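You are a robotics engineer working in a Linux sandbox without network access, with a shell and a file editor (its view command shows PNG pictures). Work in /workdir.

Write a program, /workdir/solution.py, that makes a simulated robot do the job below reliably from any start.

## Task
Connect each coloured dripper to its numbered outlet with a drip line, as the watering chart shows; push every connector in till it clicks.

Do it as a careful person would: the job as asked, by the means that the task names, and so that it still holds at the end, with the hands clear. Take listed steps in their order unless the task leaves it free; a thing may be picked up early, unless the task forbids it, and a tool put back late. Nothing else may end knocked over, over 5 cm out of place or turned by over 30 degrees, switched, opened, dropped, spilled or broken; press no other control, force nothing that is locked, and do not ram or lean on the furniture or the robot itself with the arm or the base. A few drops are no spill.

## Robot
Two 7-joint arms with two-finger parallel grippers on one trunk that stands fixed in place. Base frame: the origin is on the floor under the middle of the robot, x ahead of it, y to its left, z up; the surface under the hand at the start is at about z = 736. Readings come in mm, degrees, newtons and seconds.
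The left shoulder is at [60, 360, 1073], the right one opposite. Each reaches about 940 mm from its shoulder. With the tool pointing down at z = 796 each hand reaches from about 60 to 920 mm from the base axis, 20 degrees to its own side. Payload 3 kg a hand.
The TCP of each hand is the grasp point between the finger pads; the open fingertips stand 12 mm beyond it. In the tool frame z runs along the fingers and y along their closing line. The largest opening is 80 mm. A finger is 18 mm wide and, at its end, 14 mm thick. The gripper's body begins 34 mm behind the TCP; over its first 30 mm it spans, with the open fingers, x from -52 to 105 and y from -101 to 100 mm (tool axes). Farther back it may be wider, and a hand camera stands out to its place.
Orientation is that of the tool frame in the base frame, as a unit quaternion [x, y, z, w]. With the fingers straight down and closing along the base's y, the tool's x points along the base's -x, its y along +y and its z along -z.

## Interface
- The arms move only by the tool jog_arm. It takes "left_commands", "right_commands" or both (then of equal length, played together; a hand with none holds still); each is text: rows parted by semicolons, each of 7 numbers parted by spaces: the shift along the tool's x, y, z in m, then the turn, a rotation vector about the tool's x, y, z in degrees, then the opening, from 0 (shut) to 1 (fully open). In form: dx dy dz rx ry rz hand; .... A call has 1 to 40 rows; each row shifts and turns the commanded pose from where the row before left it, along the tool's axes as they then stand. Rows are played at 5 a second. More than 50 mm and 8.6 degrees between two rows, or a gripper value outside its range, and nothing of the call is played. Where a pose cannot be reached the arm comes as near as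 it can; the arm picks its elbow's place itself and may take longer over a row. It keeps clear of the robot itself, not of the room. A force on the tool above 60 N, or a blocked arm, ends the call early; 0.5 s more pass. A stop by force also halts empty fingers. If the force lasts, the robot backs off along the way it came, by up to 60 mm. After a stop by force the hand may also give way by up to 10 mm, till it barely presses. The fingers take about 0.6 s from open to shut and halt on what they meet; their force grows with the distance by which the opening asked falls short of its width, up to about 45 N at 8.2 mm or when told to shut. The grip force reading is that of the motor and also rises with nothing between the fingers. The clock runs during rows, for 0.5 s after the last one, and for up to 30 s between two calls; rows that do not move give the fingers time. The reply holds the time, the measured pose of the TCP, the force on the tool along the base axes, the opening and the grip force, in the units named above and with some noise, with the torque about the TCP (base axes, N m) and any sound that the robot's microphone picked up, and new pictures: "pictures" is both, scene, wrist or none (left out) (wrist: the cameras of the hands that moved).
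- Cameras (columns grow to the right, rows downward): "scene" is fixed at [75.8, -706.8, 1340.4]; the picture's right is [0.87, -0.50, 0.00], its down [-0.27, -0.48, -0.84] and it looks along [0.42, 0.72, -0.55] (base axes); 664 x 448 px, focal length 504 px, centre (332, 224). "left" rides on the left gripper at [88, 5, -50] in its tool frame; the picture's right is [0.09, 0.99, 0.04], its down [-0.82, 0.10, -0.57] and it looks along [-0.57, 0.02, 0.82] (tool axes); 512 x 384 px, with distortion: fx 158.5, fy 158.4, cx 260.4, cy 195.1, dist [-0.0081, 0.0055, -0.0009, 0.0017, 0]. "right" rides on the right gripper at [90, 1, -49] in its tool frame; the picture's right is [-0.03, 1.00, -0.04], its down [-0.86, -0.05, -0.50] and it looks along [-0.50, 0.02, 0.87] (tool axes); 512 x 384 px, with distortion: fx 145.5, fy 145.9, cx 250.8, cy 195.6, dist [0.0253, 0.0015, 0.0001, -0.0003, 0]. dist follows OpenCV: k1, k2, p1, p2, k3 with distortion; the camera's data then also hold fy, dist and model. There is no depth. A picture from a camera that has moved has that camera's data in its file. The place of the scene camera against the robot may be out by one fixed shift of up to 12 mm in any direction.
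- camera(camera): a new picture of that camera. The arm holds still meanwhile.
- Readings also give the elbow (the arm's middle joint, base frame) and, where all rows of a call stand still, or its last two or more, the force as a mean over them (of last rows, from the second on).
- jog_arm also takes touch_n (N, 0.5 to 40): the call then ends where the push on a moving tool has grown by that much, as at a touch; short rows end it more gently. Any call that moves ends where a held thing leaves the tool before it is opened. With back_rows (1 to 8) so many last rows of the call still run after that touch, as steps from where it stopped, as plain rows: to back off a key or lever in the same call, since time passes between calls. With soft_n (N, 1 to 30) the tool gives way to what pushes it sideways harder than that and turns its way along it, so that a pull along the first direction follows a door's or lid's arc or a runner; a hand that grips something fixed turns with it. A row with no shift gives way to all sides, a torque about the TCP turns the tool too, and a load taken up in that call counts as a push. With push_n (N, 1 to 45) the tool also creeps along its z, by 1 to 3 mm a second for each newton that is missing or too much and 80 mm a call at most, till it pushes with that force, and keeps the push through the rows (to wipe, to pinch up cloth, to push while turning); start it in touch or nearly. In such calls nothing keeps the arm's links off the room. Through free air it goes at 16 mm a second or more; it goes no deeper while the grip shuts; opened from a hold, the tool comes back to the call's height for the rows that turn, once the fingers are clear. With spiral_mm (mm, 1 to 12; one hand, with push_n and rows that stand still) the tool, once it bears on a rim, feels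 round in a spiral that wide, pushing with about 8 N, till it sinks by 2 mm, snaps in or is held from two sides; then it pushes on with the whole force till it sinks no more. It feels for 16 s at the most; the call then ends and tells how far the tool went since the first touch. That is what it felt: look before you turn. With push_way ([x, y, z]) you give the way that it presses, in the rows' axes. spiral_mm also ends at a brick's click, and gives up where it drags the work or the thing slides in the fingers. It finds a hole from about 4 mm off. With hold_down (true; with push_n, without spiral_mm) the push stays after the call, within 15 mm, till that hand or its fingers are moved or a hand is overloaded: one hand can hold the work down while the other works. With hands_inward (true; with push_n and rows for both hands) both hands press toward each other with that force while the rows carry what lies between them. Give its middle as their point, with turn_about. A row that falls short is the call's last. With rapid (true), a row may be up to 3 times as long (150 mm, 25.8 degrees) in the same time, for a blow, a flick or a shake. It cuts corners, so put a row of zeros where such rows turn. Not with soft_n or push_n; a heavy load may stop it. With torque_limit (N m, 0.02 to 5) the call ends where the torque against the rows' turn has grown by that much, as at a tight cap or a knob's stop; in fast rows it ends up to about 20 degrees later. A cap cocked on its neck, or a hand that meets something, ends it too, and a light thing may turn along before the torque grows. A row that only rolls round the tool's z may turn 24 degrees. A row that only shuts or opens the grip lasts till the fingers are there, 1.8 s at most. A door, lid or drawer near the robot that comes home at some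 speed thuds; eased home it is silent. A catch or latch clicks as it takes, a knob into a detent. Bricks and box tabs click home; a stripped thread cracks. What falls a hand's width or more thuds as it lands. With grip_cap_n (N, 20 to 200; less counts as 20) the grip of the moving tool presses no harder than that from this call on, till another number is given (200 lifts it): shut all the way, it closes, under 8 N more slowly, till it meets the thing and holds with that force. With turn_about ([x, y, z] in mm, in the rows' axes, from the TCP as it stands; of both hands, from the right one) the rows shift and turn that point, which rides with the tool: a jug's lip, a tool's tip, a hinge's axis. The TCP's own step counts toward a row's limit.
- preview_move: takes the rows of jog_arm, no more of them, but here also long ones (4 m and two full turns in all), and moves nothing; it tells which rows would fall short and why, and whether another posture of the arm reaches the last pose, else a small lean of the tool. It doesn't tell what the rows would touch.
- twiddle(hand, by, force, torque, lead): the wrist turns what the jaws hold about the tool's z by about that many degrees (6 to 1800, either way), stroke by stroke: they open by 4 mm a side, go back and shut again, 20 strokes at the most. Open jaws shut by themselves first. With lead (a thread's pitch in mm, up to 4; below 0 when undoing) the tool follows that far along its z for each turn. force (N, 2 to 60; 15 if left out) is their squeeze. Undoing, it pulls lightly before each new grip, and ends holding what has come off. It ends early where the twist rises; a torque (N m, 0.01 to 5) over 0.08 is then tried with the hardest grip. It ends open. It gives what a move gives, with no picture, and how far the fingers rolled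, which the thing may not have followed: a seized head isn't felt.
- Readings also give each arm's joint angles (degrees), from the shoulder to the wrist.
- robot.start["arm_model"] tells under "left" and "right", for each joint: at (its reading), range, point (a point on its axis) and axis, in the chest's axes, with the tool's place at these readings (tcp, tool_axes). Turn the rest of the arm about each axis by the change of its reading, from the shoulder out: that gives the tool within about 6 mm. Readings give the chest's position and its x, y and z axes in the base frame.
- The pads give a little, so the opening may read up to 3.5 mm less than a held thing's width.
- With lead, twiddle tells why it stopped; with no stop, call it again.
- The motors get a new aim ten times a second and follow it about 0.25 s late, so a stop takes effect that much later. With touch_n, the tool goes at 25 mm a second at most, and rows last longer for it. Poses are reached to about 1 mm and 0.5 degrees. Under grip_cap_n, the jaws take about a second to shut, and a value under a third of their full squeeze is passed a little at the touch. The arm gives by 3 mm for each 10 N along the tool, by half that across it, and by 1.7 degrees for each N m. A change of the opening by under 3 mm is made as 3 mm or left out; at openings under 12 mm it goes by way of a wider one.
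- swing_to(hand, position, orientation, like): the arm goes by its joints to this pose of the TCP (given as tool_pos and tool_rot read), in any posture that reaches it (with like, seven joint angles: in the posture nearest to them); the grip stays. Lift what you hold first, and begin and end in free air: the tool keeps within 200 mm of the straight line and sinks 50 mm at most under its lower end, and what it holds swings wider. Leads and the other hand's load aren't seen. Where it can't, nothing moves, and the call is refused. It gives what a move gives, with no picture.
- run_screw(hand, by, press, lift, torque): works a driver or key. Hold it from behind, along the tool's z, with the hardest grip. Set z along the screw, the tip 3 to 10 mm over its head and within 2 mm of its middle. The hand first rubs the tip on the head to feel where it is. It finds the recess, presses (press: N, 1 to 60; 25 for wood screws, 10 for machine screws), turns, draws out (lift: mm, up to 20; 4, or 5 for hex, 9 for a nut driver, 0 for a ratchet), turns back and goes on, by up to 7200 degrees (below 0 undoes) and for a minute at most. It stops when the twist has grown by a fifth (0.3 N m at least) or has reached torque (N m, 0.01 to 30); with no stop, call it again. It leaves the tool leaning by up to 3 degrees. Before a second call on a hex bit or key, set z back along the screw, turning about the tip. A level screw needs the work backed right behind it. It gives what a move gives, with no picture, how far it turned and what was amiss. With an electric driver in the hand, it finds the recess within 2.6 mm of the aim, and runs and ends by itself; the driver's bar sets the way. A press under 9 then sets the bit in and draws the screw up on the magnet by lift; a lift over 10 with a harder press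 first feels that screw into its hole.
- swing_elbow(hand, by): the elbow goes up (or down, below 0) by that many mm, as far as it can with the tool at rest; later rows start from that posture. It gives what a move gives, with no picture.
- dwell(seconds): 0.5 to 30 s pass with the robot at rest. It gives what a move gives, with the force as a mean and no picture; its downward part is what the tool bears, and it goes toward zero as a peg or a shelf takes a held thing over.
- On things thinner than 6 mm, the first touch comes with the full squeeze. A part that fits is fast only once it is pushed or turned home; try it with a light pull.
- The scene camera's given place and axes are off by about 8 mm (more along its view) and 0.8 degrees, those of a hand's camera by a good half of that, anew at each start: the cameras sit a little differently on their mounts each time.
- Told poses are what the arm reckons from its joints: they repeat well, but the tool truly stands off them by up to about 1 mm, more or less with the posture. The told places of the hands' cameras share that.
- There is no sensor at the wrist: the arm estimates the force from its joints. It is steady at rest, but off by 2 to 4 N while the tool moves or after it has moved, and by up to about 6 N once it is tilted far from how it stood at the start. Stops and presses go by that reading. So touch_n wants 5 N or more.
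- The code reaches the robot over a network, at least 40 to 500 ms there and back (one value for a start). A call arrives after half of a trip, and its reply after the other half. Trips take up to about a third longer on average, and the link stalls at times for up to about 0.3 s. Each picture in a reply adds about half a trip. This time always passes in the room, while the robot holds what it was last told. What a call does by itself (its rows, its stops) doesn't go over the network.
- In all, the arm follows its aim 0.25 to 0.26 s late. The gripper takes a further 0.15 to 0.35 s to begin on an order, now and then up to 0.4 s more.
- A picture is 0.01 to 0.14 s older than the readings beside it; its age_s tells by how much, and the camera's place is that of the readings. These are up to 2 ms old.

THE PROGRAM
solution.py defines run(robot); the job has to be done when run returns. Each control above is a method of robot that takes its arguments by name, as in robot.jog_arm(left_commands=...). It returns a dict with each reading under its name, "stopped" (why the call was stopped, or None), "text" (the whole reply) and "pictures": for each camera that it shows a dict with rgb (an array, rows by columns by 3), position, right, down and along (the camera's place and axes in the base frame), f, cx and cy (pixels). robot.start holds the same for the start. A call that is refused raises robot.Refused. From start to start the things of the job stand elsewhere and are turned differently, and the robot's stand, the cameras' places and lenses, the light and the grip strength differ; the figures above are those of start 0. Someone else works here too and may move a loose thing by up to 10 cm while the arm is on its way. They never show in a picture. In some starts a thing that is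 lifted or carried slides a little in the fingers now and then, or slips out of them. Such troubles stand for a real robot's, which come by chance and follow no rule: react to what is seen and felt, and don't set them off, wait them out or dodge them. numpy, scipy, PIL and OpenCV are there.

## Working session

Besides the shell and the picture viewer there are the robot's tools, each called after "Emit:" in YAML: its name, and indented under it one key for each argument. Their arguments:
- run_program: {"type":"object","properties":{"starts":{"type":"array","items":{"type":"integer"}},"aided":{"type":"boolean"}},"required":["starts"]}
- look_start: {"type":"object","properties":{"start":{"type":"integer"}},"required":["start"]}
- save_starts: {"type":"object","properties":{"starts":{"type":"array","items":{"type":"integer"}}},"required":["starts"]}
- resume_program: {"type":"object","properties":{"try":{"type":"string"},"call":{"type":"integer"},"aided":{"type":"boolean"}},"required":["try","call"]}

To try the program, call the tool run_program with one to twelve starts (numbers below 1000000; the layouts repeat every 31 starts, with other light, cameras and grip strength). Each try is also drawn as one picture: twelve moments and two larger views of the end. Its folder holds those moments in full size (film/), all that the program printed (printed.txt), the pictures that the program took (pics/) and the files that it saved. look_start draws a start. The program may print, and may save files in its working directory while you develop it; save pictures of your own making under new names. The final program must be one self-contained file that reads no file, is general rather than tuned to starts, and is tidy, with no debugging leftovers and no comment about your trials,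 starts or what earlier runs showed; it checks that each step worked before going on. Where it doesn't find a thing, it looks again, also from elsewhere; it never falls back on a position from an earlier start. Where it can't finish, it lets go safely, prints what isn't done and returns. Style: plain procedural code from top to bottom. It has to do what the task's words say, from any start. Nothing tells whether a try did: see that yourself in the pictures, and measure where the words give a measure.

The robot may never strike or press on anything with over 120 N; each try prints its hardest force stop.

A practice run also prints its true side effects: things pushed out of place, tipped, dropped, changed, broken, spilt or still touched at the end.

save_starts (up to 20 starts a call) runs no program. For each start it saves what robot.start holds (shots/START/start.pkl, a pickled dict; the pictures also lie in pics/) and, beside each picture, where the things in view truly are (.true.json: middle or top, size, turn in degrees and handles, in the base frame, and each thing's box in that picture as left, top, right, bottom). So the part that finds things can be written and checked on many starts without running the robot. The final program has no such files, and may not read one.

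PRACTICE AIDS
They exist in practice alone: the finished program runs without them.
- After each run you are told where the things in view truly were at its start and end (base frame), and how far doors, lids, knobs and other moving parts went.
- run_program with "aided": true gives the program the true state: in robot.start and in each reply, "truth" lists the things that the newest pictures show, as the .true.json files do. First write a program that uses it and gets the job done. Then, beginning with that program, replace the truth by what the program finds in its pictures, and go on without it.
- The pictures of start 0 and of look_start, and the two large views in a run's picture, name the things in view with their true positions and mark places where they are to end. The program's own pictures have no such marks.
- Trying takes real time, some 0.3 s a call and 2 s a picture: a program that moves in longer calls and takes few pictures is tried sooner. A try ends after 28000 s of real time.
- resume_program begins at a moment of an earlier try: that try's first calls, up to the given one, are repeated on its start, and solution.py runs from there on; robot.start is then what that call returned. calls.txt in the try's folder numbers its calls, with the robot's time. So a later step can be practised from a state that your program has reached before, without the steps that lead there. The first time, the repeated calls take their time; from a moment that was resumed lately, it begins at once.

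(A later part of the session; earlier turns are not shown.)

View /workdir/runs/043_start406/film.png

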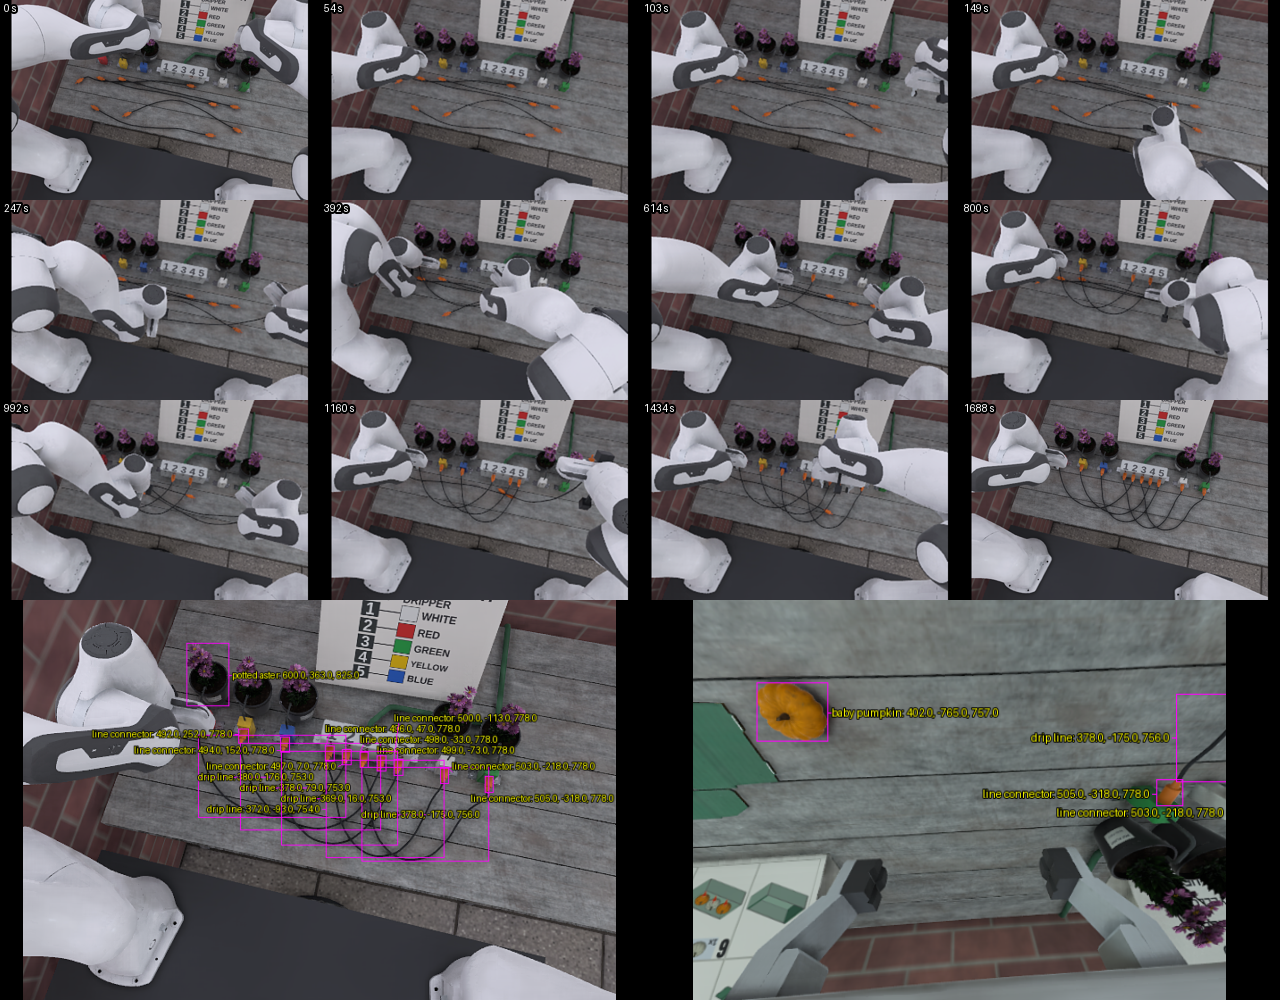

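```bash
cd /workdir && sed -n 420,1000p solution.py
```

```text
        points = on_plane(plane)
        return points[:, None] - points

    spots = [spot for view in views for spot in dark_spots(job, view)]
    if len(spots) < 10:
        return []
    eyes, rays, colours = map(np.array, zip(*spots))
    plane = max(itertools.product(np.arange(-25.0, 26), np.arange(-16.0, 17)),
                key=lambda p: np.exp(-(length(gaps(p)) / 2) ** 2).sum())
    same = length(gaps(plane)) < 4
    plane = least_squares(lambda p: gaps(p)[same].ravel(), plane, loss="cauchy").x
    points = on_plane(plane)
    level = np.abs(points[:, 2] - np.median(points[same.sum(1) > 1, 2])) < 2.5
    holes = []
    for k in np.argsort(-points[:, 1]):
        group = same[k] & level
        if group.sum() > 1:
            weights = unit(rays[group])[:, 0] ** 4
            holes.append((np.average(points[group], 0, weights), np.median(colours[group], 0)))
            level &= ~group
    return holes


def colour_name(rgb):
    hue, saturation, _ = cv2.cvtColor(np.float32([[rgb]]), cv2.COLOR_RGB2HSV)[0, 0]
    return "white" if saturation < 0.3 else min(HUES, key=lambda name: hue_gap(hue, HUES[name]))


def name_ports(holes):
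    """Outlets are five evenly spaced holes on grey, the others are drippers; None if not so."""
    names = [colour_name(colour) for _, colour in holes]
    for first in range(len(holes) - len(COLOURS) + 1):
        run = slice(first, first + len(COLOURS))
        if set(names[run]) == {"white"} and np.ptp(np.diff([p[1] for p, _ in holes[run]])) < 4:
            names[run] = range(1, len(COLOURS) + 1)
            if len(set(names)) == len(names) == 2 * len(COLOURS):
                return {name: place for name, (place, _) in zip(names, holes)}
    return None


def find_ports(job):
    """Pass along the row, find its ten holes and set the final bench frame by them."""
    left, right = job.row_end["left"], job.row_end["right"]
    views = []
    for shift, height in ((0, 90), (-35, 100), (20, 82)):
        for k in range(5):
            views += look_from(job, {"left": at(-60, left - 10 + shift - 85 * k, height, 0, 24),
                                     "right": at(-60, right + shift + 80 * (4 - k), height, 0, 24)})
        ports = name_ports(holes_in_row(job, views))
        if ports:
            places = {name: job.origin + job.axes @ place for name, place in ports.items()}
            row = list(ports.values())
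            rebase(job, ports[3] * [1, 1, 0], row[0] - row[-1])
            job.ports = {name: (place - job.origin) @ job.axes for name, place in places.items()}
            ys = [place[1] for place in job.ports.values()]
            job.row_end = {"left": max(ys), "right": min(ys)}
            job.limit = {"left": max(ys) + 75, "right": min(ys) - 345}
            return
    raise Stuck("the outlets and the drippers' holes were not found")


def swatch_column(job, views):
    """Places of the chart's four coloured swatches, which stand one above the other."""
    seen = {name: [] for name in HUES}
    for view in views:
        for name, pixel, _ in colour_blobs(job, view):
            seen[name].append((view.eye, view.axes @ sight_lines(view, pixel)[0]))
    spots = []
    for name, sightings in seen.items():
        for pair in itertools.combinations(sightings, 2):
            point, miss = meeting_point(*map(np.array, zip(*pair)))
            if miss < 2.5 and 120 < point[0] < 400 and abs(point[1]) < 250 and 35 < point[2] < 350:
                spots.append((name, point))
    columns = [[(n, p) for n, p in spots if abs(p[1] - seed[1]) < 6] for _, seed in spots]
    column = max(columns, key=lambda c: (len({n for n, _ in c}), len(c)), default=[])
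    return {name: np.median([p for n, p in column if n == name], 0) for name in {n for n, _ in column}}


def tiled_rows(view, first, step, coloured, free):
    """The free rows that begin with a number tile like the coloured ones; none if any is hidden."""
    across, down = np.meshgrid(np.arange(1.2, 2.8, 0.05), np.arange(-0.35, 0.36, 0.05))
    points = first + down[..., None] * step + across[..., None] * [0, length(step), 0]
    greys, in_sight = zip(*(sample(view, view.rgb.mean(2), points + row * step) for row in free + coloured))
    strips = np.mean(greys, 1)
    usual = np.median(strips[len(free):], 0)
    gaps = np.abs(strips - usual).mean(1) / (usual.std() + 1e-6)
    unhidden = np.all(in_sight) and gaps[len(free):].max() < 0.35
    return [row for row, gap in zip(free, gaps) if unhidden and gap < 0.55]


def chart_rows(views, swatches):
    """The outlet of each colour; white has the free row in which the views agree on a number tile."""
    if len(swatches) < len(HUES):
        return None
    names = sorted(swatches, key=lambda name: -swatches[name][2])
    places = np.array([swatches[name] for name in names])
    drops = places[0, 2] - places[:, 2]
    rows = list(np.round(drops / np.median(np.diff(drops))).astype(int))
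    step = (places[-1] - places[0]) / rows[-1]
    if len(set(rows)) < len(rows) or rows[-1] >= len(COLOURS) or np.abs(drops / step[2] + rows).max() > 0.25:
        return None
    free = [row for row in range(rows[-1] + 1 - len(COLOURS), len(COLOURS)) if row not in rows]
    votes = [row for view in views for row in tiled_rows(view, places[0], step, rows, free)]
    white = max(free, key=votes.count)
    lead = 2 * votes.count(white) - len(votes)
    order = sorted(zip(rows + [white], names + ["white"]))
    return {name: number for number, (_, name) in enumerate(order, 1)} if lead >= 2 else None


def read_chart(job):
    """Look at the chart from place after place, turning so that it shows between the fingers."""
    def facing(y, height, pitch):
        return at(-60, y, height, np.clip(np.degrees(np.arctan2(middle - y, 330)), -45, 45), pitch)

    views, middle = [], 0.0
    for stance in ((230, 22), (270, 18), (200, 26)):
        for ys in ((130, -130), (40, -220), (220, -40)):
            views += look_from(job, {h: facing(y, *stance) for h, y in zip(HANDS, ys)})
            swatches = swatch_column(job, views)
            if swatches:
                middle = np.median([place[1] for place in swatches.values()]) + 50
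        job.chart = chart_rows(views, swatches) or {}
        if job.chart:
            return
    raise Stuck("the watering chart could not be read")


# ---------------------------------------------------------------- seeing connectors

# Round parts along a connector's axis, as (from, to, radius): tail, body and tip; then its line.
CONNECTOR = ((-22.5, -12.5, 4.3), (-12.5, 12.5, 8.0), (12.5, 22.5, 2.5))
LINE_STUB = ((-34.0, -23.0, 2.0),)
RADIUS = 8.0
LINE_RADIUS = 2.5
LINE_LENGTH = 495.0             # between the tails of its two connectors
COLOUR_BLEED = 0.3              # pixels by which orange spreads beyond an edge


def direction(yaw, tilt=0.0):
    yaw, tilt = np.radians([yaw, tilt])
    return np.array([np.cos(yaw) * np.cos(tilt), np.sin(yaw) * np.cos(tilt), np.sin(tilt)])


def new_connector(centre, axis, match=1.0):
    return SimpleNamespace(centre=centre, axis=axis, match=match, tilt=np.degrees(np.arcsin(axis[2])),
                           yaw=np.degrees(np.arctan2(axis[1], axis[0])))


def orange_share(job, view, least_saturation):
    """How much of each pixel is connector orange, from 0 to 1."""
    hue, saturation, value = cv2.split(hsv_of(job, view))
    sure = (hue_gap(hue, 24) < 11) & (saturation > least_saturation) & (value > 0.18)
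    chroma = saturation * value * (hue_gap(hue, 23) < 15)
    full = cv2.dilate(chroma * sure, np.ones((5, 5)))
    return np.clip((chroma / (full + 1e-6) - 0.15) / 0.65, 0, 1) * (full > 0)


def orange_of(job, view):
    if not hasattr(view, "orange"):
        view.orange = orange_share(job, view, 0.5)
    return view.orange


def patch_around(job, views, place):
    """The pixels of these views around a place: their rays, sizes, orange and darkness."""
    columns = []
    for view in views:
        (u, v), depth = project(view, place), (place - view.eye) @ view.axes[:, 2]
        height, width = view.clear.shape
        if not (8 < u < width - 8 and 8 < v < height - 8 and depth > 30):
            continue
        size = depth / view.lens[0, 0]
        stride = max(int(1.2 / size), 1)
        half = int(40 * length(place - view.eye) / depth / size)
        rows, cols = np.mgrid[max(int(v) - half, 0):min(int(v) + half, height):stride,
                              max(int(u) - half, 0):min(int(u) + half, width):stride].reshape(2, -1)
        rays = unit(sight_lines(view, np.c_[cols, rows]) @ view.axes.T)
        near = (length(np.cross(rays, place - view.eye)) < 38) & (view.clear[rows, cols] > 0)
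        if near.sum() > 100:
            rows, cols, rays = rows[near], cols[near], rays[near]
            bright = view.rgb[rows, cols].max(1)
            dark = np.clip((0.8 - bright / np.percentile(bright, 60)) / 0.3, 0, 1)
            orange = orange_of(job, view)[rows, cols]
            columns.append((view.eye + 0 * rays, rays, np.full(len(rays), size), orange, dark * (1 - orange)))
    pixels = dict(zip(("eyes", "rays", "size", "orange", "dark"), map(np.concatenate, zip(*columns))))
    return SimpleNamespace(views=len(columns), **pixels)


def silhouette(patch, centre, axis, parts=CONNECTOR, soft=0.45):
    """How much of each pixel these round parts would cover."""
    cos = patch.rays @ axis
    sin = np.sqrt(np.maximum(1 - cos ** 2, 1e-4))
    offset = patch.eyes - centre
    along = (offset @ axis - cos * np.einsum("ij,ij->i", offset, patch.rays)) / sin
    across = np.abs(np.einsum("ij,ij->i", offset, patch.rays @ np.cross(np.eye(3), axis))) / sin
    gap = np.inf
    for start, end, radius in parts:
        cap = np.abs(cos) * np.sqrt(np.maximum(radius ** 2 - across ** 2, 0))
        beyond = np.abs(along - (start + end) / 2 * sin) - (end - start) / 2 * sin - cap
        gap = np.minimum(gap, np.maximum(across - radius, beyond))
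    return 0.5 - 0.5 * np.tanh((gap / patch.size - COLOUR_BLEED) / (2 * soft))


def misfit(values, patch, others=0.0, soft=0.45):
    """Pixel by pixel, how far a connector at (x, y, z, yaw, tilt) is from what is seen."""
    centre, axis = values[:3], direction(*values[3:])
    drawn = np.maximum(silhouette(patch, centre, axis, soft=soft), others)
    line = silhouette(patch, centre, axis, LINE_STUB, soft)
    return np.r_[(drawn - patch.orange) * (1 - 0.7 * patch.dark), 0.7 * line * (1 - patch.dark) * (1 - others)]


def match_of(values, patch, others=0.0):
    """The share of a connector's outline, and of its close surroundings, that is as expected."""
    centre, axis = values[:3], direction(*values[3:])
    drawn = silhouette(patch, centre, axis)
    around = silhouette(patch, centre, axis, ((-24, 24, RADIUS + 3),))
    wrong = np.abs(np.maximum(drawn, others) - patch.orange) * (1 - 0.7 * patch.dark) * around
    return 1 - wrong.sum() / ((drawn * (1 - others)).sum() + 1e-6)


def fit_lying(patch, seeds, neighbours):
    """The connector that fits a patch best, either way round; flat on the bench is likeliest."""
    def residuals(values, soft):
        raised = np.array([values[2] - RADIUS, values[4] / 3])
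        return np.r_[misfit(values, patch, others, soft), raised / (1 + raised ** 2) ** 0.25, min(raised[0], 0)]

    others = np.max([0 * patch.size] + [silhouette(patch, c.centre, c.axis) for c in neighbours], 0)
    best = min(seeds, key=lambda seed: length(residuals(seed, 0.9)))
    fits = []
    for values in (best, best + [0, 0, 0, 180, -2 * best[4]]):
        for soft in (1.0, 0.45):
            fit = least_squares(residuals, values, args=(soft,), x_scale=[1, 1, 1, 4, 4], ftol=2e-3, max_nfev=15)
            values = fit.x
        fits.append(fit)
    values = min(fits, key=lambda f: f.cost).x
    return new_connector(values[:3], direction(*values[3:]), match_of(values, patch, others))


def find_connectors(job, views, xs, ys):
    """The loose connectors between these limits that two or more of the views show."""
    def beside(place, connectors):
        return [c for c in connectors if length(c.centre - place) < 70]

    def blank(connector):
        along = np.clip((points - connector.centre) @ connector.axis, -9, 9)
        orange[length((points - connector.centre - along[..., None] * connector.axis)[..., :2]) < 11] = 0

    points = grid(np.arange(*xs, 2.0), np.arange(*ys, 2.0), [RADIUS + 2, 30, 50])
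    seen = [[sample(view, orange_of(job, view), points[:, :, k]) for k in range(3)] for view in views]
    shares, ok = np.array(seen).transpose(2, 0, 3, 4, 1)
    orange = ((shares * ok).sum(0) - (shares * ok).max(0)) / np.maximum(ok.sum(0) - 1, 1)
    found, plugged = [], [seated(job, port) for port in job.plugged]
    for _ in range(40):
        peaks = blur(np.ascontiguousarray(orange), 2.5) * [1, 0.85, 0.8]
        if peaks.max() < 0.35:
            break
        place = points[np.unravel_index(peaks.argmax(), peaks.shape)]
        orange[length(points - place) < 11] = 0
        patch = patch_around(job, views, place)
        neighbours = beside(place, found + plugged)
        core = silhouette(patch, place, AHEAD, ((-6, 6, 6),)) if patch.views > 1 else None
        if core is None or sum(silhouette(patch, c.centre, c.axis) @ core for c in neighbours) > 0.5 * core.sum():
            continue
        seeds = [np.r_[place[:2] + shift, place[2] - 2, yaw, 0] for yaw in range(0, 360, 30)
                 for shift in ((0, 0), (6, 0), (-6, 0), (0, 6), (0, -6))]
        connector = fit_lying(patch, seeds, neighbours)
        if connector.match > 0.2:
            found.append(connector)
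            blank(connector)
    for k, connector in enumerate(found):
        neighbours = beside(connector.centre, found[:k] + found[k + 1:] + plugged)
        patch = patch_around(job, views, connector.centre)
        if neighbours and patch.views:
            found[k] = fit_lying(patch, [np.r_[connector.centre, connector.yaw, connector.tilt]], neighbours)
    return [connector for connector in found if connector.match > 0.55]


def seated(job, port):
    """A connector as it sits when pushed home in this port."""
    return new_connector(job.ports[port] - 11.5 * AHEAD, AHEAD)


def darkness(views, points):
    """How dark these points are against the bench around them, from 0 to 1."""
    middle = points.reshape(-1, 3).mean(0)
    around = grid(middle[0] + np.arange(-60, 40, 4), middle[1] + np.arange(-60, 60, 4), 0)
    total, count = 0.0, 1e-6
    for view in views:
        bench, bench_ok = sample(view, view.rgb.max(2), around)
        bright, ok = sample(view, view.rgb.max(2), points)
        if bench_ok.any():
            total = total + ok * np.clip((0.85 - bright / np.percentile(bench[bench_ok], 65)) / 0.45, 0, 1)
            count = count + ok
    return total / count


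def line_behind(views, connector):
    """Points every 4 mm along the first 140 mm of a connector's line: the darkest smooth bend."""
    steps = np.arange(1, 36) / 35
    shapes = np.array(list(itertools.product((-6, 0, 6), range(-150, 151, 10), range(-100, 101, 10))))
    headings = np.radians(connector.yaw + 180 + shapes @ [steps ** 0, steps, steps ** 2 - steps])
    tail = (connector.centre - 22 * connector.axis) * [1, 1, 0] + [0, 0, 4]
    points = tail + 4 * np.cumsum(np.stack([np.cos(headings), np.sin(headings), 0 * headings], -1), 1)
    score = np.average(darkness(views, points), 1, 1.5 - steps) - np.abs(shapes).sum(1) / 1500
    return points[score.argmax()]


def clutter(job, views, points):
    """Which points of a 1 mm grid show a line, which a connector, and which are seen at all.

    The gaps between the planks are dark too, but too thin to count as lines.
    """
    lines, orange, seen = np.zeros((3, *points.shape[:2]), bool)
    for view in views:
        bright, ok = sample(view, view.rgb.max(2), points)
        ok &= length((points - view.eye)[..., :2]) < 0.8 * view.eye[2]
        if ok.any():
            bright = np.where(ok, bright, np.median(bright[ok]))
            bench = cv2.medianBlur((255 * bright).astype(np.uint8), 71) / 255
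            tinted = cv2.dilate(sample(view, orange_of(job, view), points)[0], np.ones((3, 3))) > 0.3
            lines |= ok & (blur((1 - bright / (bench + 1e-3)) * ~tinted, 2) > 0.33)
            orange |= ok & tinted
            seen |= ok
    return ndimage.binary_opening(lines, np.ones((2, 2))), orange, seen


def crowding(job, views, connector):
    """0 if no line lies where the fingers come down, 1 if one does, 2 if one would be pinched."""
    along, across = np.meshgrid(np.arange(-60, 61), np.arange(-60, 61))
    lines, _, _ = clutter(job, views, connector.centre - 4 * UP + along[..., None] * direction(connector.yaw)
                          + across[..., None] * direction(connector.yaw + 90))
    between = lines[(np.abs(along - 4) < 18) & (np.abs(across) < 14)].sum()
    under = lines[(np.abs(along + 2) < 12) & (np.abs(np.abs(across) - 20) < 7)].sum()
    return 2 if between + min(under, 25) > 60 else int(under > 15)


# ---------------------------------------------------------------- room for the hand

# Boxes in the tool's axes. The hand behind its fingers: body, body, side box, camera, wrist.
HAND = (((-21, 21), (-102, 102), (-56, -33)), ((-32, 32), (-102, 102), (-110, -48)),
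        ((-53, -30), (-22, 22), (-85, -46)), ((60, 115), (-30, 30), (-110, -42)),
        ((-68, 68), (-68, 68), (-200, -112)))
SHUT_FINGERS = (((-9, 9), (-15, 15), (-14, 12)), ((-11, 11), (-30, 30), (-34, -14)))
CARRY_HEIGHT = 80.0
FRONT_EDGE = -272.0             # of the bench
LANE = -125.0                   # hands travel along the row at this distance from it
WRIST_BEHIND = 207.0            # from the TCP back to the wrist
WRIST_REACH = (250.0, 765.0)    # from the shoulder, with the arm not quite folded and stretched
WRIST_ROOM = 320.0              # an arm is cramped when its wrist comes nearer to its shoulder
TRUNK_ROOM = 210.0              # a wrist that is this far ahead of the shoulders clears the trunk
UPRIGHT_REACH = 520.0           # with the hand this far ahead and high up, the upper arm stands upright
WRIST_TWIST = 143.0             # degrees that a hand can turn from the way its arm points


def obstacles(job):
    """Boxes round the manifold, the drippers with their stalks and pots, and plugged connectors."""
    boxes = [((0, 60), (job.ports[5][1] - 26, job.ports[1][1] + 26), (0, 76)),
             ((-400, 400), (job.limit["left"] + 60, 2000), (0, 2000))]
    for colour in COLOURS:
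        y = job.ports[colour][1]
        boxes += [((0, 30), (y - 15, y + 15), (0, 61)), ((14, 70), (y - 6, y + 6), (0, 98)),
                  ((48, 160), (y - 55, y + 55), (0, 205))]
    boxes += [((-40, 0), (job.ports[p][1] - 8, job.ports[p][1] + 8), (30, 48)) for p in job.plugged]
    return np.array(boxes, float).transpose(2, 0, 1)


def clearance(job, pose, boxes=HAND):
    """How near these parts of the hand come to the fixtures in this pose."""
    low, high = obstacles(job)
    points = [grid(*(np.linspace(a, b, (b - a) // 11 + 2) for a, b in box)).reshape(-1, 3) for box in boxes]
    points = (pose[0] + np.concatenate(points) @ pose[1].T)[:, None]
    return length(np.maximum(np.maximum(low - points, points - high), 0)).min()


def tip_drop(pitch):
    """How far the fingertips' lowest edge lies under the TCP."""
    return 12 * np.cos(np.radians(pitch)) + 8.5 * abs(np.sin(np.radians(pitch)))


def shoulder(job, hand):
    start = job.robot.start
    return (np.add(start["chest position"], start["arm_model"][hand]["point"][0]) - job.origin) @ job.axes


def overreach(job, hand, pose):
    """The level shift by which this pose lies too far from the arm's shoulder, or too near."""
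    arm = pose[0] - WRIST_BEHIND * pose[1][:, 2] - shoulder(job, hand)
    return unit(arm * [1, 1, 0]) * (length(arm) - np.clip(length(arm), *WRIST_REACH))


def within_reach(job, hand, pose):
    return shifted(pose, -overreach(job, hand, pose))


def wrapped(yaw, period=360):
    return (yaw + period / 2) % period - period / 2


def overtwist(job, hand, places, yaw):
    """Degrees by which the wrist falls short of that yaw at these places."""
    arm = places - shoulder(job, hand)
    bearing = np.degrees(np.arctan2(arm[..., 1], arm[..., 0]))
    return np.maximum(np.abs(yaw - bearing) - WRIST_TWIST, max(abs(yaw) - 168, 0))


def roomy_pitch(job, hand, x, aside=0.0):
    """The largest pitch that keeps the wrist, which is that far aside, well ahead of the shoulder."""
    ahead = np.sqrt(max(WRIST_ROOM ** 2 - aside ** 2, TRUNK_ROOM ** 2))
    return np.degrees(np.arcsin(np.clip((x - shoulder(job, hand)[0] - ahead) / WRIST_BEHIND, -0.45, 0.75)))


def leaning(yaw, lean):
    """Tool axes for that yaw, with the fingers then swung toward the ports."""
    return Rotation.from_euler("y", -lean, degrees=True).as_matrix() @ attitude(yaw)


def easy(job, hand, x, y, z=CARRY_HEIGHT, outward=35):
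    """A pose that is easy on the arm; unless told, the hand points a little outward."""
    return np.array([x, y, z], float), leaning(outward * SIDE[hand], min(roomy_pitch(job, hand, x), 0))


def withdraw(job, hand):
    """Lift an empty hand straight up, bring it back to the lane and ease the arm."""
    place, axes = aimed_pose(job, hand)
    z = max(place[2], 115)
    move(job, {hand: [(np.r_[place[:2], z], axes), (np.array([LANE, place[1], z]), axes)]})
    job.opening[hand] = WIDE
    move(job, {hand: [easy(job, hand, LANE + 25, place[1], z + 15, 0)]})
    raise_elbow(job, hand)


def wound_up(job, hand):
    """Tell whether the upper arm or the forearm has rolled far toward the end of its range."""
    _, _, upper_arm, _, forearm, _, _ = job.reading[hand + "_joint angles"]
    return max(abs(upper_arm), abs(forearm)) > 75


def unwind(job, hand):
    """High over the bench, swing a twisted arm back into the kind of posture that it began in.

    A twisted wrist gets up there only with its fingers swung ahead.
    """
    x, y = shoulder(job, hand)[0] + UPRIGHT_REACH, 300 * SIDE[hand]
    if not any(move(job, {hand: [at(x, y, 400, 0, pitch)]}) for pitch in (0, 70)):
        x = LANE
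    place, axes = at(x, y, 400)
    try:
        job.reading = job.robot.swing_to(
            hand=hand, position=list(job.origin + job.axes @ place), like=job.robot.start[hand + "_joint angles"],
            orientation=list(Rotation.from_matrix(job.axes @ axes).as_quat()))
        job.aim[hand] = read_pose(job.reading, hand)
    except job.robot.Refused as refusal:
        print(f"The {hand} arm stays as it is: {refusal}")


def park(job, hand):
    """Take an empty hand out of the other one's way."""
    rest = easy(job, hand, -90, job.limit[hand] - SIDE[hand] * 70, 190, 0)
    if length(tool_pose(job, hand)[0] - rest[0]) > 10:
        withdraw(job, hand)
        move(job, {hand: [rest]})
        raise_elbow(job, hand)
        if wound_up(job, hand):
            unwind(job, hand)
            move(job, {hand: [rest]})


def look_down(job, hand, places, height=180):
    """Views from straight above these places."""
    job.opening[hand] = WIDE
    views = []
    for x, y in places:
        pose = within_reach(job, hand, at(np.clip(x + 60, -150, -50), np.clip(y, *sorted(job.limit.values())),
                                          height, 0, -30 if height > 150 else -15))
        if not move(job, {hand: [pose]}, look=True) and wound_up(job, hand):
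            unwind(job, hand)
            move(job, {hand: [pose]}, look=True)
        views.append(snap(job, hand))
    return views


def surveyed_bench(job):
    """A 1 mm grid over the bench as far as the last survey went, from just inside its front edge."""
    ys = [view.eye[1] for view in job.views]
    return grid(np.arange(FRONT_EDGE + 6, -70), np.arange(min(ys) - 170, max(ys) + 170), 4)


def clear_spot(job, cost):
    """A bare spot in the last survey to lay a connector on; cost tells how unhandy each point is."""
    points = surveyed_bench(job)
    lines, orange, seen = clutter(job, job.views, points)
    room = ndimage.distance_transform_edt(~ndimage.maximum_filter(lines | orange | ~seen, (1, 45)))
    off_middle = np.abs(points[..., 0] + 165)
    worth = np.interp(room, (0, 22, 45), (0, 55, 78)) - cost(points)
    worth -= off_middle / 20 + np.maximum(off_middle - 45, 0) ** 2 / 15
    for hand in HANDS:
        worth -= np.maximum(WRIST_REACH[0] + 30 - length((points - shoulder(job, hand))[..., :2]), 0)
    for place in job.failed_at:
        worth -= np.maximum(60 - length(points - place), 0) / 3
    best = np.unravel_index(worth.argmax(), worth.shape)
    return points[best] * [1, 1, 0] + RADIUS * UP


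# ---------------------------------------------------------------- carrying a connector

def hold_as(job, hand, connector):
    """Note where the connector lies in the tool's axes; the fingers bring it to their middle."""
    place, axes = tool_pose(job, hand)
    job.held[hand] = (connector.centre - place) @ axes * [1, 0, 1], unit(connector.axis @ axes * [1, 0, 1])


def in_hand(job, hand, pose=None):
    """The held connector, with the tool where it is or in that pose."""
    place, axes = pose or tool_pose(job, hand)
    return new_connector(place + axes @ job.held[hand][0], axes @ job.held[hand][1])


def tail_of(connector):
    return connector.centre + CONNECTOR[0][0] * connector.axis


def anchor_for(job, hand):
    """Where the far end of this hand's line is fast: in the other hand, in its port, or nowhere."""
    other = OTHER[hand]
    if job.held[other]:
        return tail_of(in_hand(job, other))
    return tail_of(seated(job, job.goal[other])) if job.goal.get(other) in job.plugged else None


def tail_pose(job, hand, anchor, distance):
    """An easy pose on the hand's own side of the anchor, with the held tail that far from it."""
    pose = easy(job, hand, LANE, 0, CARRY_HEIGHT + 25)
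    offset = tail_of(in_hand(job, hand, pose)) - anchor
    along = np.sqrt(max(distance ** 2 - offset[0] ** 2 - offset[2] ** 2, 0))
    return shifted(pose, [0, SIDE[hand] * along - offset[1], 0])


def give_up(job, hand, why):
    """This hand's hold is of no more use: what it has will be laid down."""
    job.held[hand] = None
    raise Mishap(why)


def check_holds(job):
    for hand in HANDS:
        if job.held[hand]:
            job.last_seen[hand] = in_hand(job, hand).centre
            if not 12.5 < job.reading[hand + "_opening"] < 16.8:
                give_up(job, hand, f"the {hand} hand has no proper hold of its connector")


def carry(job, ways, touch=13):
    """Move with a connector in hand, feeling for a snag."""
    for goals in zip(*ways.values()):
        for _ in range(3):
            arrived = move(job, {hand: [goal] for hand, goal in zip(ways, goals)}, step=15, turn=6, touch_n=touch)
            check_holds(job)
            if arrived:
                break
            if "out of reach" in job.reading["text"]:
                for hand in HANDS:
                    raise_elbow(job, hand)
        else:
            give_up(job, min(ways), "a hand could not bring its connector where it should go")


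def lower_and_release(job, hand, pose):
    """Go over that pose on the bench, down into it, and let go."""
    for goal, step in ((shifted(pose, 40 * UP), 15), (pose, 4)):
        for touch in (8, 14, 20):
            if move(job, {hand: [goal]}, step=step, touch_n=touch) or tool_pose(job, hand)[0][2] < pose[0][2] + 18:
                break
            goal[0][:2] = pose[0][:2] = tool_pose(job, hand)[0][:2]
    job.held[hand] = None
    job.last_seen[hand] = tool_pose(job, hand)[0]
    set_fingers(job, hand, max(AJAR, job.reading[hand + "_opening"] + 8))


def lay_down(job, hand):
    """Put whatever the hand has on the bench, away from the ports, and get clear."""
    job.held[hand] = None
```

```bash
cd /workdir && sed -n 1000,1400p solution.py
```

```text
    job.held[hand] = None
    _, y, z = tool_pose(job, hand)[0]
    if job.opening[hand] == 0 and job.reading[hand + "_opening"] > 2 and z > 30:
        y = np.clip(y + SIDE[hand] * max(z - 140, 0), *sorted(job.limit.values()))
        lower_and_release(job, hand, easy(job, hand, LANE - 15, y, 22, 75))
    elif job.opening[hand] < AJAR:
        set_fingers(job, hand, max(AJAR, job.reading[hand + "_opening"] + 8))
    park(job, hand)


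# ---------------------------------------------------------------- taking a connector

# A grip is (turn, pitch) of the hand. It leans back from the connector, to clear the stalks.
PLUGGING_GRIPS = ((0, 19), (0, 24))
REVERSED_GRIP = (180, 0)        # to move a connector that points where the wrist cannot turn
GRIP_DEPTHS = (7.5, 10.0)       # of the axis under the TCP: on a bare bench, and among lines
GRIP_BACK = 4.5                 # the fingers take the body behind its middle
AJAR = 24.0


def grip_pose(connector, grip, depth=GRIP_DEPTHS[0]):
    turn, pitch = grip
    axes = attitude(connector.yaw + turn, pitch + (0 if turn else np.clip(connector.tilt, -25, 10)))
    return connector.centre - GRIP_BACK * connector.axis + depth * UP, axes


def gap_to(connector, points):
    """How near the nearest of these points comes to a connector's body, seen from above."""
    offset = points - connector.centre
    beside = offset - np.clip(offset @ connector.axis, -9, 9)[..., None] * connector.axis
    return length(beside[..., :2]).min() - RADIUS


def in_the_way(connector, others, margin=0.0):
    """The other connectors that lie where the fingers would come down beside this one."""
    along, across = np.meshgrid(np.arange(-12, 9, 2.0), np.r_[-27:-10:2, 11:28:2])
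    footprint = (connector.centre + along[..., None] * direction(connector.yaw)
                 + across[..., None] * direction(connector.yaw + 90))
    return [other for other in others if other is not connector
            and other.centre[2] > connector.centre[2] - 10 and gap_to(other, footprint) < margin]


def grip_for(job, hand, connector, failures):
    """The grip with which this hand can get at the connector as it lies, or None."""
    twisted = overtwist(job, hand, connector.centre, connector.yaw) or (failures == 2 and abs(connector.yaw) > 50)
    grips = () if twisted else PLUGGING_GRIPS
    if twisted or abs(connector.yaw) > 125:
        grips += (REVERSED_GRIP,)
    for grip in grips:
        pose = grip_pose(connector, grip)
        if not overreach(job, hand, pose).any():
            if all(clearance(job, shifted(pose, rise * UP)) > 3 for rise in (0, 45, 95)):
                return grip
    return None


def touch_down(job, hand, pose, opening=0):
    """Lower the fingers to that pose on the bench; tell how far they stayed above it."""
    job.opening[hand] = opening
    above = np.array([min(pose[0][0], max(pose[0][0] - 35, LANE)), pose[0][1], 115])
    if not move(job, {hand: [(above, pose[1]), shifted(pose, 55 * UP)]}):
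        withdraw(job, hand)
        raise Mishap("a place on the bench is out of reach")
    if move(job, {hand: [shifted(pose, 20 * UP)]}, step=5, touch_n=8):
        move(job, {hand: [pose]}, step=1.5, touch_n=6)
    return tool_pose(job, hand)[0][2] - pose[0][2]


def nudging_way(job, hand, blocker, connector):
    """Two poses between which shut fingers push the blocker back by its tip; None without room."""
    ahead, across = direction(blocker.yaw), direction(blocker.yaw + 90)
    offset = connector.centre - blocker.centre
    lean = min(roomy_pitch(job, hand, blocker.centre[0], 100), 0)
    axes = leaning(wrapped(blocker.yaw + 90, 180), lean)
    middle = (blocker.centre - 5 * np.sign(offset @ across) * across - 8 * axes[:, 2]) * [1, 1, 0]
    way = [(middle + along * ahead + (tip_drop(lean) + 5.7) * UP, axes) for along in (43, min(offset @ ahead, 0) - 18)]
    fits = all(clearance(job, pose, HAND + SHUT_FINGERS) > 3 and not overreach(job, hand, pose).any() for pose in way)
    return way if fits else None


def nudge(job, hand, way):
    rise = touch_down(job, hand, way[0])
    move(job, {hand: [shifted(way[1], max(rise, 0) * UP)]}, step=5, touch_n=10)
    withdraw(job, hand)


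def rake(job, hand, connector, found, end=LANE):
    """Hook the line behind its connector with shut fingers and draw it away from the ports."""
    def pose_at(x, y, rise=0.0):
        pitch = min(np.interp(x, (-100, -30, -16), (5, 25, 33)), roomy_pitch(job, hand, x + 30))
        return at(x, y, tip_drop(pitch) + 1.2 + rise, 0, pitch)

    line = line_behind(job.views, connector)
    plugs = np.array([1e4] + [job.ports[port][1] for port in job.plugged])
    choices = []
    for k in range(3, len(line) - 1):
        y = line[k, 1]
        behind = line[np.abs(line[:, 1] - y) < 15, 0].max() + 6
        x = behind + 9
        while clearance(job, pose_at(x, y), HAND + SHUT_FINGERS) < 2:
            x -= 1.5
        fingers = grid(x + np.arange(-9, 14, 2), y + np.arange(-15, 16, 3), RADIUS)
        on_body = (abs(y - connector.centre[1]) < 28) + 2 * any(gap_to(other, fingers) < 3 for other in found)
        worth = min(x - behind, 5) - 0.2 * k - 30 * on_body - 30 * (np.abs(plugs - y).min() < 42)
        choices.append((worth, x, y))
    _, x, y = max(choices)
    end = min(end, x - 45)
    rise = touch_down(job, hand, pose_at(x, y))
    if rise < 17:
        way = [pose_at(x - 12, y, max(rise - 0.5, 0))] + [pose_at(s, y) for s in np.linspace(x - 20, end, 4)]
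        move(job, {hand: way}, step=5, touch_n=18)
        job.last_seen[hand] = np.array([end - 8, connector.centre[1], RADIUS])
    move(job, {hand: [shifted(tool_pose(job, hand), [3, 0, 25])]}, step=15)
    withdraw(job, hand)


def line_over_edge(job):
    """Place and yaw to pinch a line that runs off the front edge in the last survey; None if none does."""
    points = surveyed_bench(job)
    lines, orange, _ = clutter(job, job.views, points)
    lines &= ~ndimage.maximum_filter(orange, 13)
    lines &= (job.limit["right"] < points[..., 1]) & (points[..., 1] < job.limit["left"])
    first, yaws, steps = np.meshgrid(np.arange(55, lines.shape[1] - 55), np.arange(-45, 46, 5), np.arange(60))
    cells = np.round([steps * np.cos(np.radians(yaws)), first + steps * np.sin(np.radians(yaws))]).astype(int)
    on_line = np.average(lines[tuple(cells)], 2, np.linspace(2, 1, 60))
    best = np.unravel_index(on_line.argmax(), on_line.shape)
    if on_line[best] < 0.85:
        return None
    along = cells[0][best][20:], cells[1][best][20:]
    crowd = ndimage.uniform_filter((lines | orange) * 1.0, 45)
    return points[along][crowd[along].argmin()], yaws[best][0]


def haul_in(job, hand, place, yaw):
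    """Pinch a line that hangs over the edge, lift its end onto the bench and lay it down along the row."""
    x, y, _ = place
    way = np.copysign(1, yaw)
    if touch_down(job, hand, at(x, y, tip_drop(0) + 0.7, yaw), AJAR) < 3:
        set_fingers(job, hand, 0)
        lift = [at(x + 20, y, 150, yaw), at(LANE - 40, y - 50 * way, 150, 75 * way)]
        move(job, {hand: [within_reach(job, hand, pose) for pose in lift]}, step=15, turn=6, touch_n=13)
        lower_and_release(job, hand, at(LANE - 40, y, 20, 75 * way))
    withdraw(job, hand)


def survey(job, hand, first, last):
    """The loose connectors on that stretch, once no line hangs off it; the views of it are kept."""
    while True:
        ys = sorted((first, last), key=lambda y: abs(y - tool_pose(job, hand)[0][1]))
        ys = np.linspace(*ys, int(abs(last - first) / 135) + 2)
        job.views = look_down(job, hand, [(-135 + 20 * (-1) ** k, y) for k, y in enumerate(ys)])
        hanging = job.hauls_left and line_over_edge(job)
        if not hanging:
            break
        job.hauls_left -= 1
        haul_in(job, hand, *hanging)
    span = max(min(ys) - 110, job.limit["right"] - 45), min(max(ys) + 110, job.limit["left"] + 50)
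    found = find_connectors(job, job.views, (FRONT_EDGE - 63, 90), span)
    return found


def look_closely(job, connector, views):
    """The same connector as these views show it, and all that lie around it."""
    x, y, _ = connector.centre
    around = find_connectors(job, views, (x - 60, x + 60), (y - 60, y + 60))
    near = [c for c in around if length(c.centre - connector.centre) < 12 and c.axis @ connector.axis > 0.8]
    if not near:
        raise Mishap("a connector is no longer where it was seen")
    return min(near, key=lambda c: length(c.centre - connector.centre)), around


def grasp(job, hand, connector, grip):
    """Look at a connector from close by, take it and lift it; tell whether it is fit to plug in."""
    x, y, _ = connector.centre
    views = look_down(job, hand, [(x, y - 35 * SIDE[hand]), (x, y + 35 * SIDE[hand])], 115)
    connector, _ = look_closely(job, connector, views)
    place, axes = grip_pose(connector, grip)
    way = [(np.array([min(place[0], LANE + 15), place[1], 115]), axes), (np.r_[place[:2], 115], axes),
           (place + 45 * UP, axes)]
    if not move(job, {hand: [within_reach(job, hand, pose) for pose in way]}, look=True):
        raise Mishap("a connector is out of reach")
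    connector, around = look_closely(job, connector, views + [snap(job, hand)])
    crowded = crowding(job, views, connector)
    depth = GRIP_DEPTHS[min(crowded, 1)]
    pose = grip_pose(connector, grip, depth)
    if in_the_way(connector, around) or clearance(job, pose) < 1:
        raise Mishap("there is no room for the fingers")
    job.opening[hand] = AJAR
    move(job, {hand: [shifted(pose, 30 * UP)]}, step=3)
    if move(job, {hand: [shifted(pose, 17 * UP)]}, step=5, touch_n=7):
        move(job, {hand: [pose]}, step=2, touch_n=6)
    short = tool_pose(job, hand)[0] - pose[0]
    if depth + short[2] > 11.7 or length(short[:2]) > 3.5:
        raise Mishap("the fingers did not get down beside the connector")
    if job.reading["stopped"]:
        move(job, {hand: [shifted(tool_pose(job, hand), 0.7 * UP)]})
    set_fingers(job, hand, 0)
    hold_as(job, hand, connector)
    check_holds(job)
    lift = [(np.r_[pose[0][:2], CARRY_HEIGHT - 20], pose[1])]
    if pose[0][0] > LANE + 20:
        lift = [shifted(lift[0], 20 * UP), (np.array([LANE + 15, y, CARRY_HEIGHT]), pose[1])]
    carry(job, {hand: lift})
    return crowded < 2 and grip != REVERSED_GRIP


def set_aside(job, hand):
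    """Put the held connector on a bare spot where it is handy to take; a helping hand comes along."""
    def cost(points):
        shift = (points - connector.centre) * [1, 1, 0]
        beyond = [length((points - shoulder(job, hand))[..., :2]) - 740, -(shift @ direction(yaw)) / 4,
                  SIDE[hand] * (points[..., 1] - job.limit[hand]) + 15]
        if anchor is not None and not job.held[other]:
            beyond.append(length(points - anchor) - LINE_LENGTH + 10)
        twist = overtwist(job, hand, points, connector.yaw + 12 * np.sign(connector.yaw))
        return length(shift - 60 * direction(yaw)) / 10 + np.maximum(beyond, 0).sum(0) + 3 * twist

    connector, other, anchor = in_hand(job, hand), OTHER[hand], anchor_for(job, hand)
    yaw = np.clip(connector.yaw, -85, 85)
    spot = clear_spot(job, cost)
    axes = Rotation.from_euler("z", yaw - connector.yaw, degrees=True).as_matrix() @ tool_pose(job, hand)[1]
    pose = spot + UP - axes @ job.held[hand][0], axes
    if job.held[other]:
        carry(job, {hand: [shifted(pose, 70 * UP)], other: [tail_pose(job, other, spot, LINE_LENGTH - 20)]})
    lower_and_release(job, hand, pose)
    withdraw(job, hand)
    job.last_seen[hand] = spot


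def plan_for(job, hand, connector, found):
    """How to get at a connector, as (trouble, grip, way to nudge a blocker); with neither, by raking."""
    x, y, _ = connector.centre
    failures = sum(length(connector.centre - place) < 15 for place in job.failed_at)
    room_to_rake = x > -175
    grip = grip_for(job, hand, connector, failures) if failures < (2 if room_to_rake else 4) else None
    blockers = in_the_way(connector, found, 1.5 + failures)
    if grip and not blockers:
        return 150 * failures + (0, 60, 220)[crowding(job, job.views, connector)] + grip[0], grip, None
    way = grip and nudging_way(job, hand, blockers[0], connector)
    if way:
        return 150 * failures + 200, None, way
    lines, orange, _ = clutter(job, job.views, grid(np.arange(-260, 0), y + np.arange(-60, 61), 4))
    swept = ndimage.label((lines | orange)[100:max(int(x) + 245, 101), 60])[1]
    return 150 * failures + 120 + 130 * swept if room_to_rake and failures < 4 else None, None, None


def take(job, hand, stretch, worth):
    """Take the loose connector of the greatest worth on that stretch; tell whether that worked.

    One that lies too near the ports is raked free first, and a close neighbour is nudged away.
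    One that lies against another line, or points where the wrist cannot turn, is first set aside.
    """
    shifts = 0
    for turn in range(8):
        found, ranked = survey(job, hand, *stretch), []
        for connector in (c for c in found if worth(c) is not None):
            trouble, grip, way = plan_for(job, hand, connector, found)
            if trouble is not None:
                again = turn and length((connector.centre - job.last_seen[hand]) * [0.4, 1, 0]) < 25
                ranked.append((worth(connector) - trouble + 200 * again, connector, grip, way))
        if not ranked:
            return False
        _, connector, grip, way = max(ranked, key=lambda entry: entry[0])
        job.last_seen[hand] = connector.centre
        job.failed_at.append(connector.centre)
        if grip == REVERSED_GRIP:
            survey(job, hand, connector.centre[1], shoulder(job, hand)[1] + 30 * SIDE[hand])
        if way:
            nudge(job, hand, way)
        elif not grip:
            rake(job, hand, connector, found)
        elif grasp(job, hand, connector, grip) or (shifts > 1 and grip != REVERSED_GRIP):
            job.failed_at.pop()
            carry(job, {hand: [easy(job, hand, LANE, connector.centre[1])]})
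            raise_elbow(job, hand)
            return True
        else:
            set_aside(job, hand)
            shifts += 1
        ys = [*(job.last_seen[hand][1] + [-50, 50]), *(stretch if anchor_for(job, hand) is None else [])]
        stretch = min(ys), max(ys)
    return False


def clear_row(job):
    """Draw the ends away from the foot of the row, where plugged connectors would shut them in."""
    tried = []
    for _ in range(5):
        found = survey(job, "right", job.row_end["right"] - 120, 20)
        near = [c for c in found if c.centre[0] > -48 and c.axis[1] < 0
                and sum(abs(c.centre[1] - y) < 25 for y in tried) < 2]
        if not near:
            return
        connector = max(near, key=lambda c: c.centre[0])
        tried.append(connector.centre[1])
        rake(job, "right", connector, found, -60)


def imperilled(job, connector):
    """Tell whether an end points at the front edge from close by, and its line lies across another."""
    if connector.axis[0] > 0 or connector.centre[0] + 40 * connector.axis[0] > FRONT_EDGE + 25:
        return False
    points, own = surveyed_bench(job), line_behind(job.views, connector)
    gaps = length(points[clutter(job, job.views, points)[0]][:, None] - own)
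    beside = gaps.min(1)[gaps.argmin(1) < len(own) - 1]
    return np.sum((8 < beside) & (beside < 20)) > 80


def shove_inward(job, hand, connector):
    """Push an end away from the front edge with shut fingers."""
    x, y, _ = connector.centre - 6 * connector.axis
    pitch = min(roomy_pitch(job, hand, x - 30), 0)
    start, end = (at(s, y, tip_drop(pitch) + 2, 0, pitch) for s in (x - 30, FRONT_EDGE + 85))
    if touch_down(job, hand, start) < 5:
        move(job, {hand: [end]}, step=5, touch_n=10)
    move(job, {hand: [shifted(tool_pose(job, hand), [-3, 0, 25])]}, step=15)
    withdraw(job, hand)


def clear_edge(job):
    """Secure any left end that would be swept off the bench when the line under it is lifted."""
    for _ in range(3):
        job.views = look_down(job, "left", [(-150, y) for y in np.linspace(job.row_end["left"], 140, 3)])
        found = find_connectors(job, job.views, (FRONT_EDGE - 35, LANE), (60, job.limit["left"]))
        exposed = [connector for connector in found if imperilled(job, connector)]
        if not exposed:
            break
        with contextlib.suppress(Mishap):
            shove_inward(job, "left", min(exposed, key=lambda c: c.centre[0]))
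    park(job, "left")


# ---------------------------------------------------------------- plugging in

def presenting(job, hand, centre, tilt=0.0):
    """The pose that has the held connector at that place, pointing at the ports."""
    offset, axis = job.held[hand]
    axes = attitude(0, np.degrees(np.arctan2(axis[2], -axis[0])) + tilt)
    return centre - axes @ offset, axes


def plugging_tilt(job, hand, port):
    """The least tilt of the held connector with which the hand has room to push it home."""
    for tilt in (0, 2, 4, -3):
        place, axes = presenting(job, hand, seated(job, port).centre, tilt)
        if clearance(job, (place, axes)) > 1.5 and axes[0, 2] < 0.5 and place[0] + 12 * axes[0, 2] < -7:
            return tilt
    return give_up(job, hand, "a connector has slid too far in the fingers")


def seen_in_hand(job, view, expected, across):
    """A held connector, by the top of its body's front and the place where its line enters."""
    def span(middle, way):
        steps = np.arange(-26, 26, 0.1)
        points = middle + steps[:, None, None] * way + np.arange(-1.2, 1.3, 0.6)[:, None] * np.cross(way, axis)
        runs, _ = ndimage.label(sample(view, orange, points)[0].min(1) > 0.5)
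        return steps[runs == np.bincount(runs, runs > 0).argmax()][[0, -1]]

    orange = orange_share(job, view, 0.28)
    centre, axis, up = expected.centre, expected.axis, np.cross(expected.axis, across)
    (tail, _, _), (_, front, _), _ = CONNECTOR
    front_rise = span(centre + front * axis, up)[1] - RADIUS
    tail_rise = span(centre + tail * axis, up)[0] - LINE_RADIUS
    slope = (front_rise - tail_rise) / (front - tail)
    return new_connector(centre + (front_rise - slope * front) * up, unit(axis + slope * up))


def look_in_hand(job, hand):
    """See how the connector sits in the fingers now; the hand must point at the ports."""
    expected = in_hand(job, hand)
    connector = seen_in_hand(job, snap(job, hand), expected, tool_pose(job, hand)[1][:, 1])
    if length(connector.centre - expected.centre) > 7 or abs(connector.tilt - expected.tilt) > 25:
        give_up(job, hand, "a connector does not sit well in the fingers")
    hold_as(job, hand, connector)


def push(job, hand, rise=0.0, **options):
    """Push toward the ports with the whole force, meanwhile rising by that much."""
    axes = tool_pose(job, hand)[1]
    rows = [np.zeros(6)] * 7 + [np.r_[rise / 4 * axes[2], 0, 0, 0]] * 4 + [np.zeros(6)] * 3
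    play(job, {hand: rows}, push_n=45, push_way=list(axes[0]), **options)


def caught_in_hole(job, hand):
    """Tell whether the held connector's tip resists a light move to the side."""
    pose = shifted(tool_pose(job, hand), -0.5 * AHEAD)
    move(job, {hand: [pose]})
    move(job, {hand: [shifted(pose, [0, 5, 0])]}, step=0.7, touch_n=6)
    caught = bool(job.reading["stopped"])
    move(job, {hand: [pose]})
    return caught


def gap_at(job, hand, port):
    """How far the body of the connector in this port stands off its face; None if the port is empty."""
    x, y, z = job.ports[port]
    gaps = np.arange(-3, 24, 0.25)
    for aside in (0, 8, -8):
        view, = look_down(job, hand, [(x, y + aside)], 115)
        orange, _ = sample(view, orange_of(job, view), grid(x - gaps, y + np.arange(-2, 3), z + RADIUS))
        body = ndimage.binary_opening(orange.mean(1) > 0.5, np.ones(48))
```

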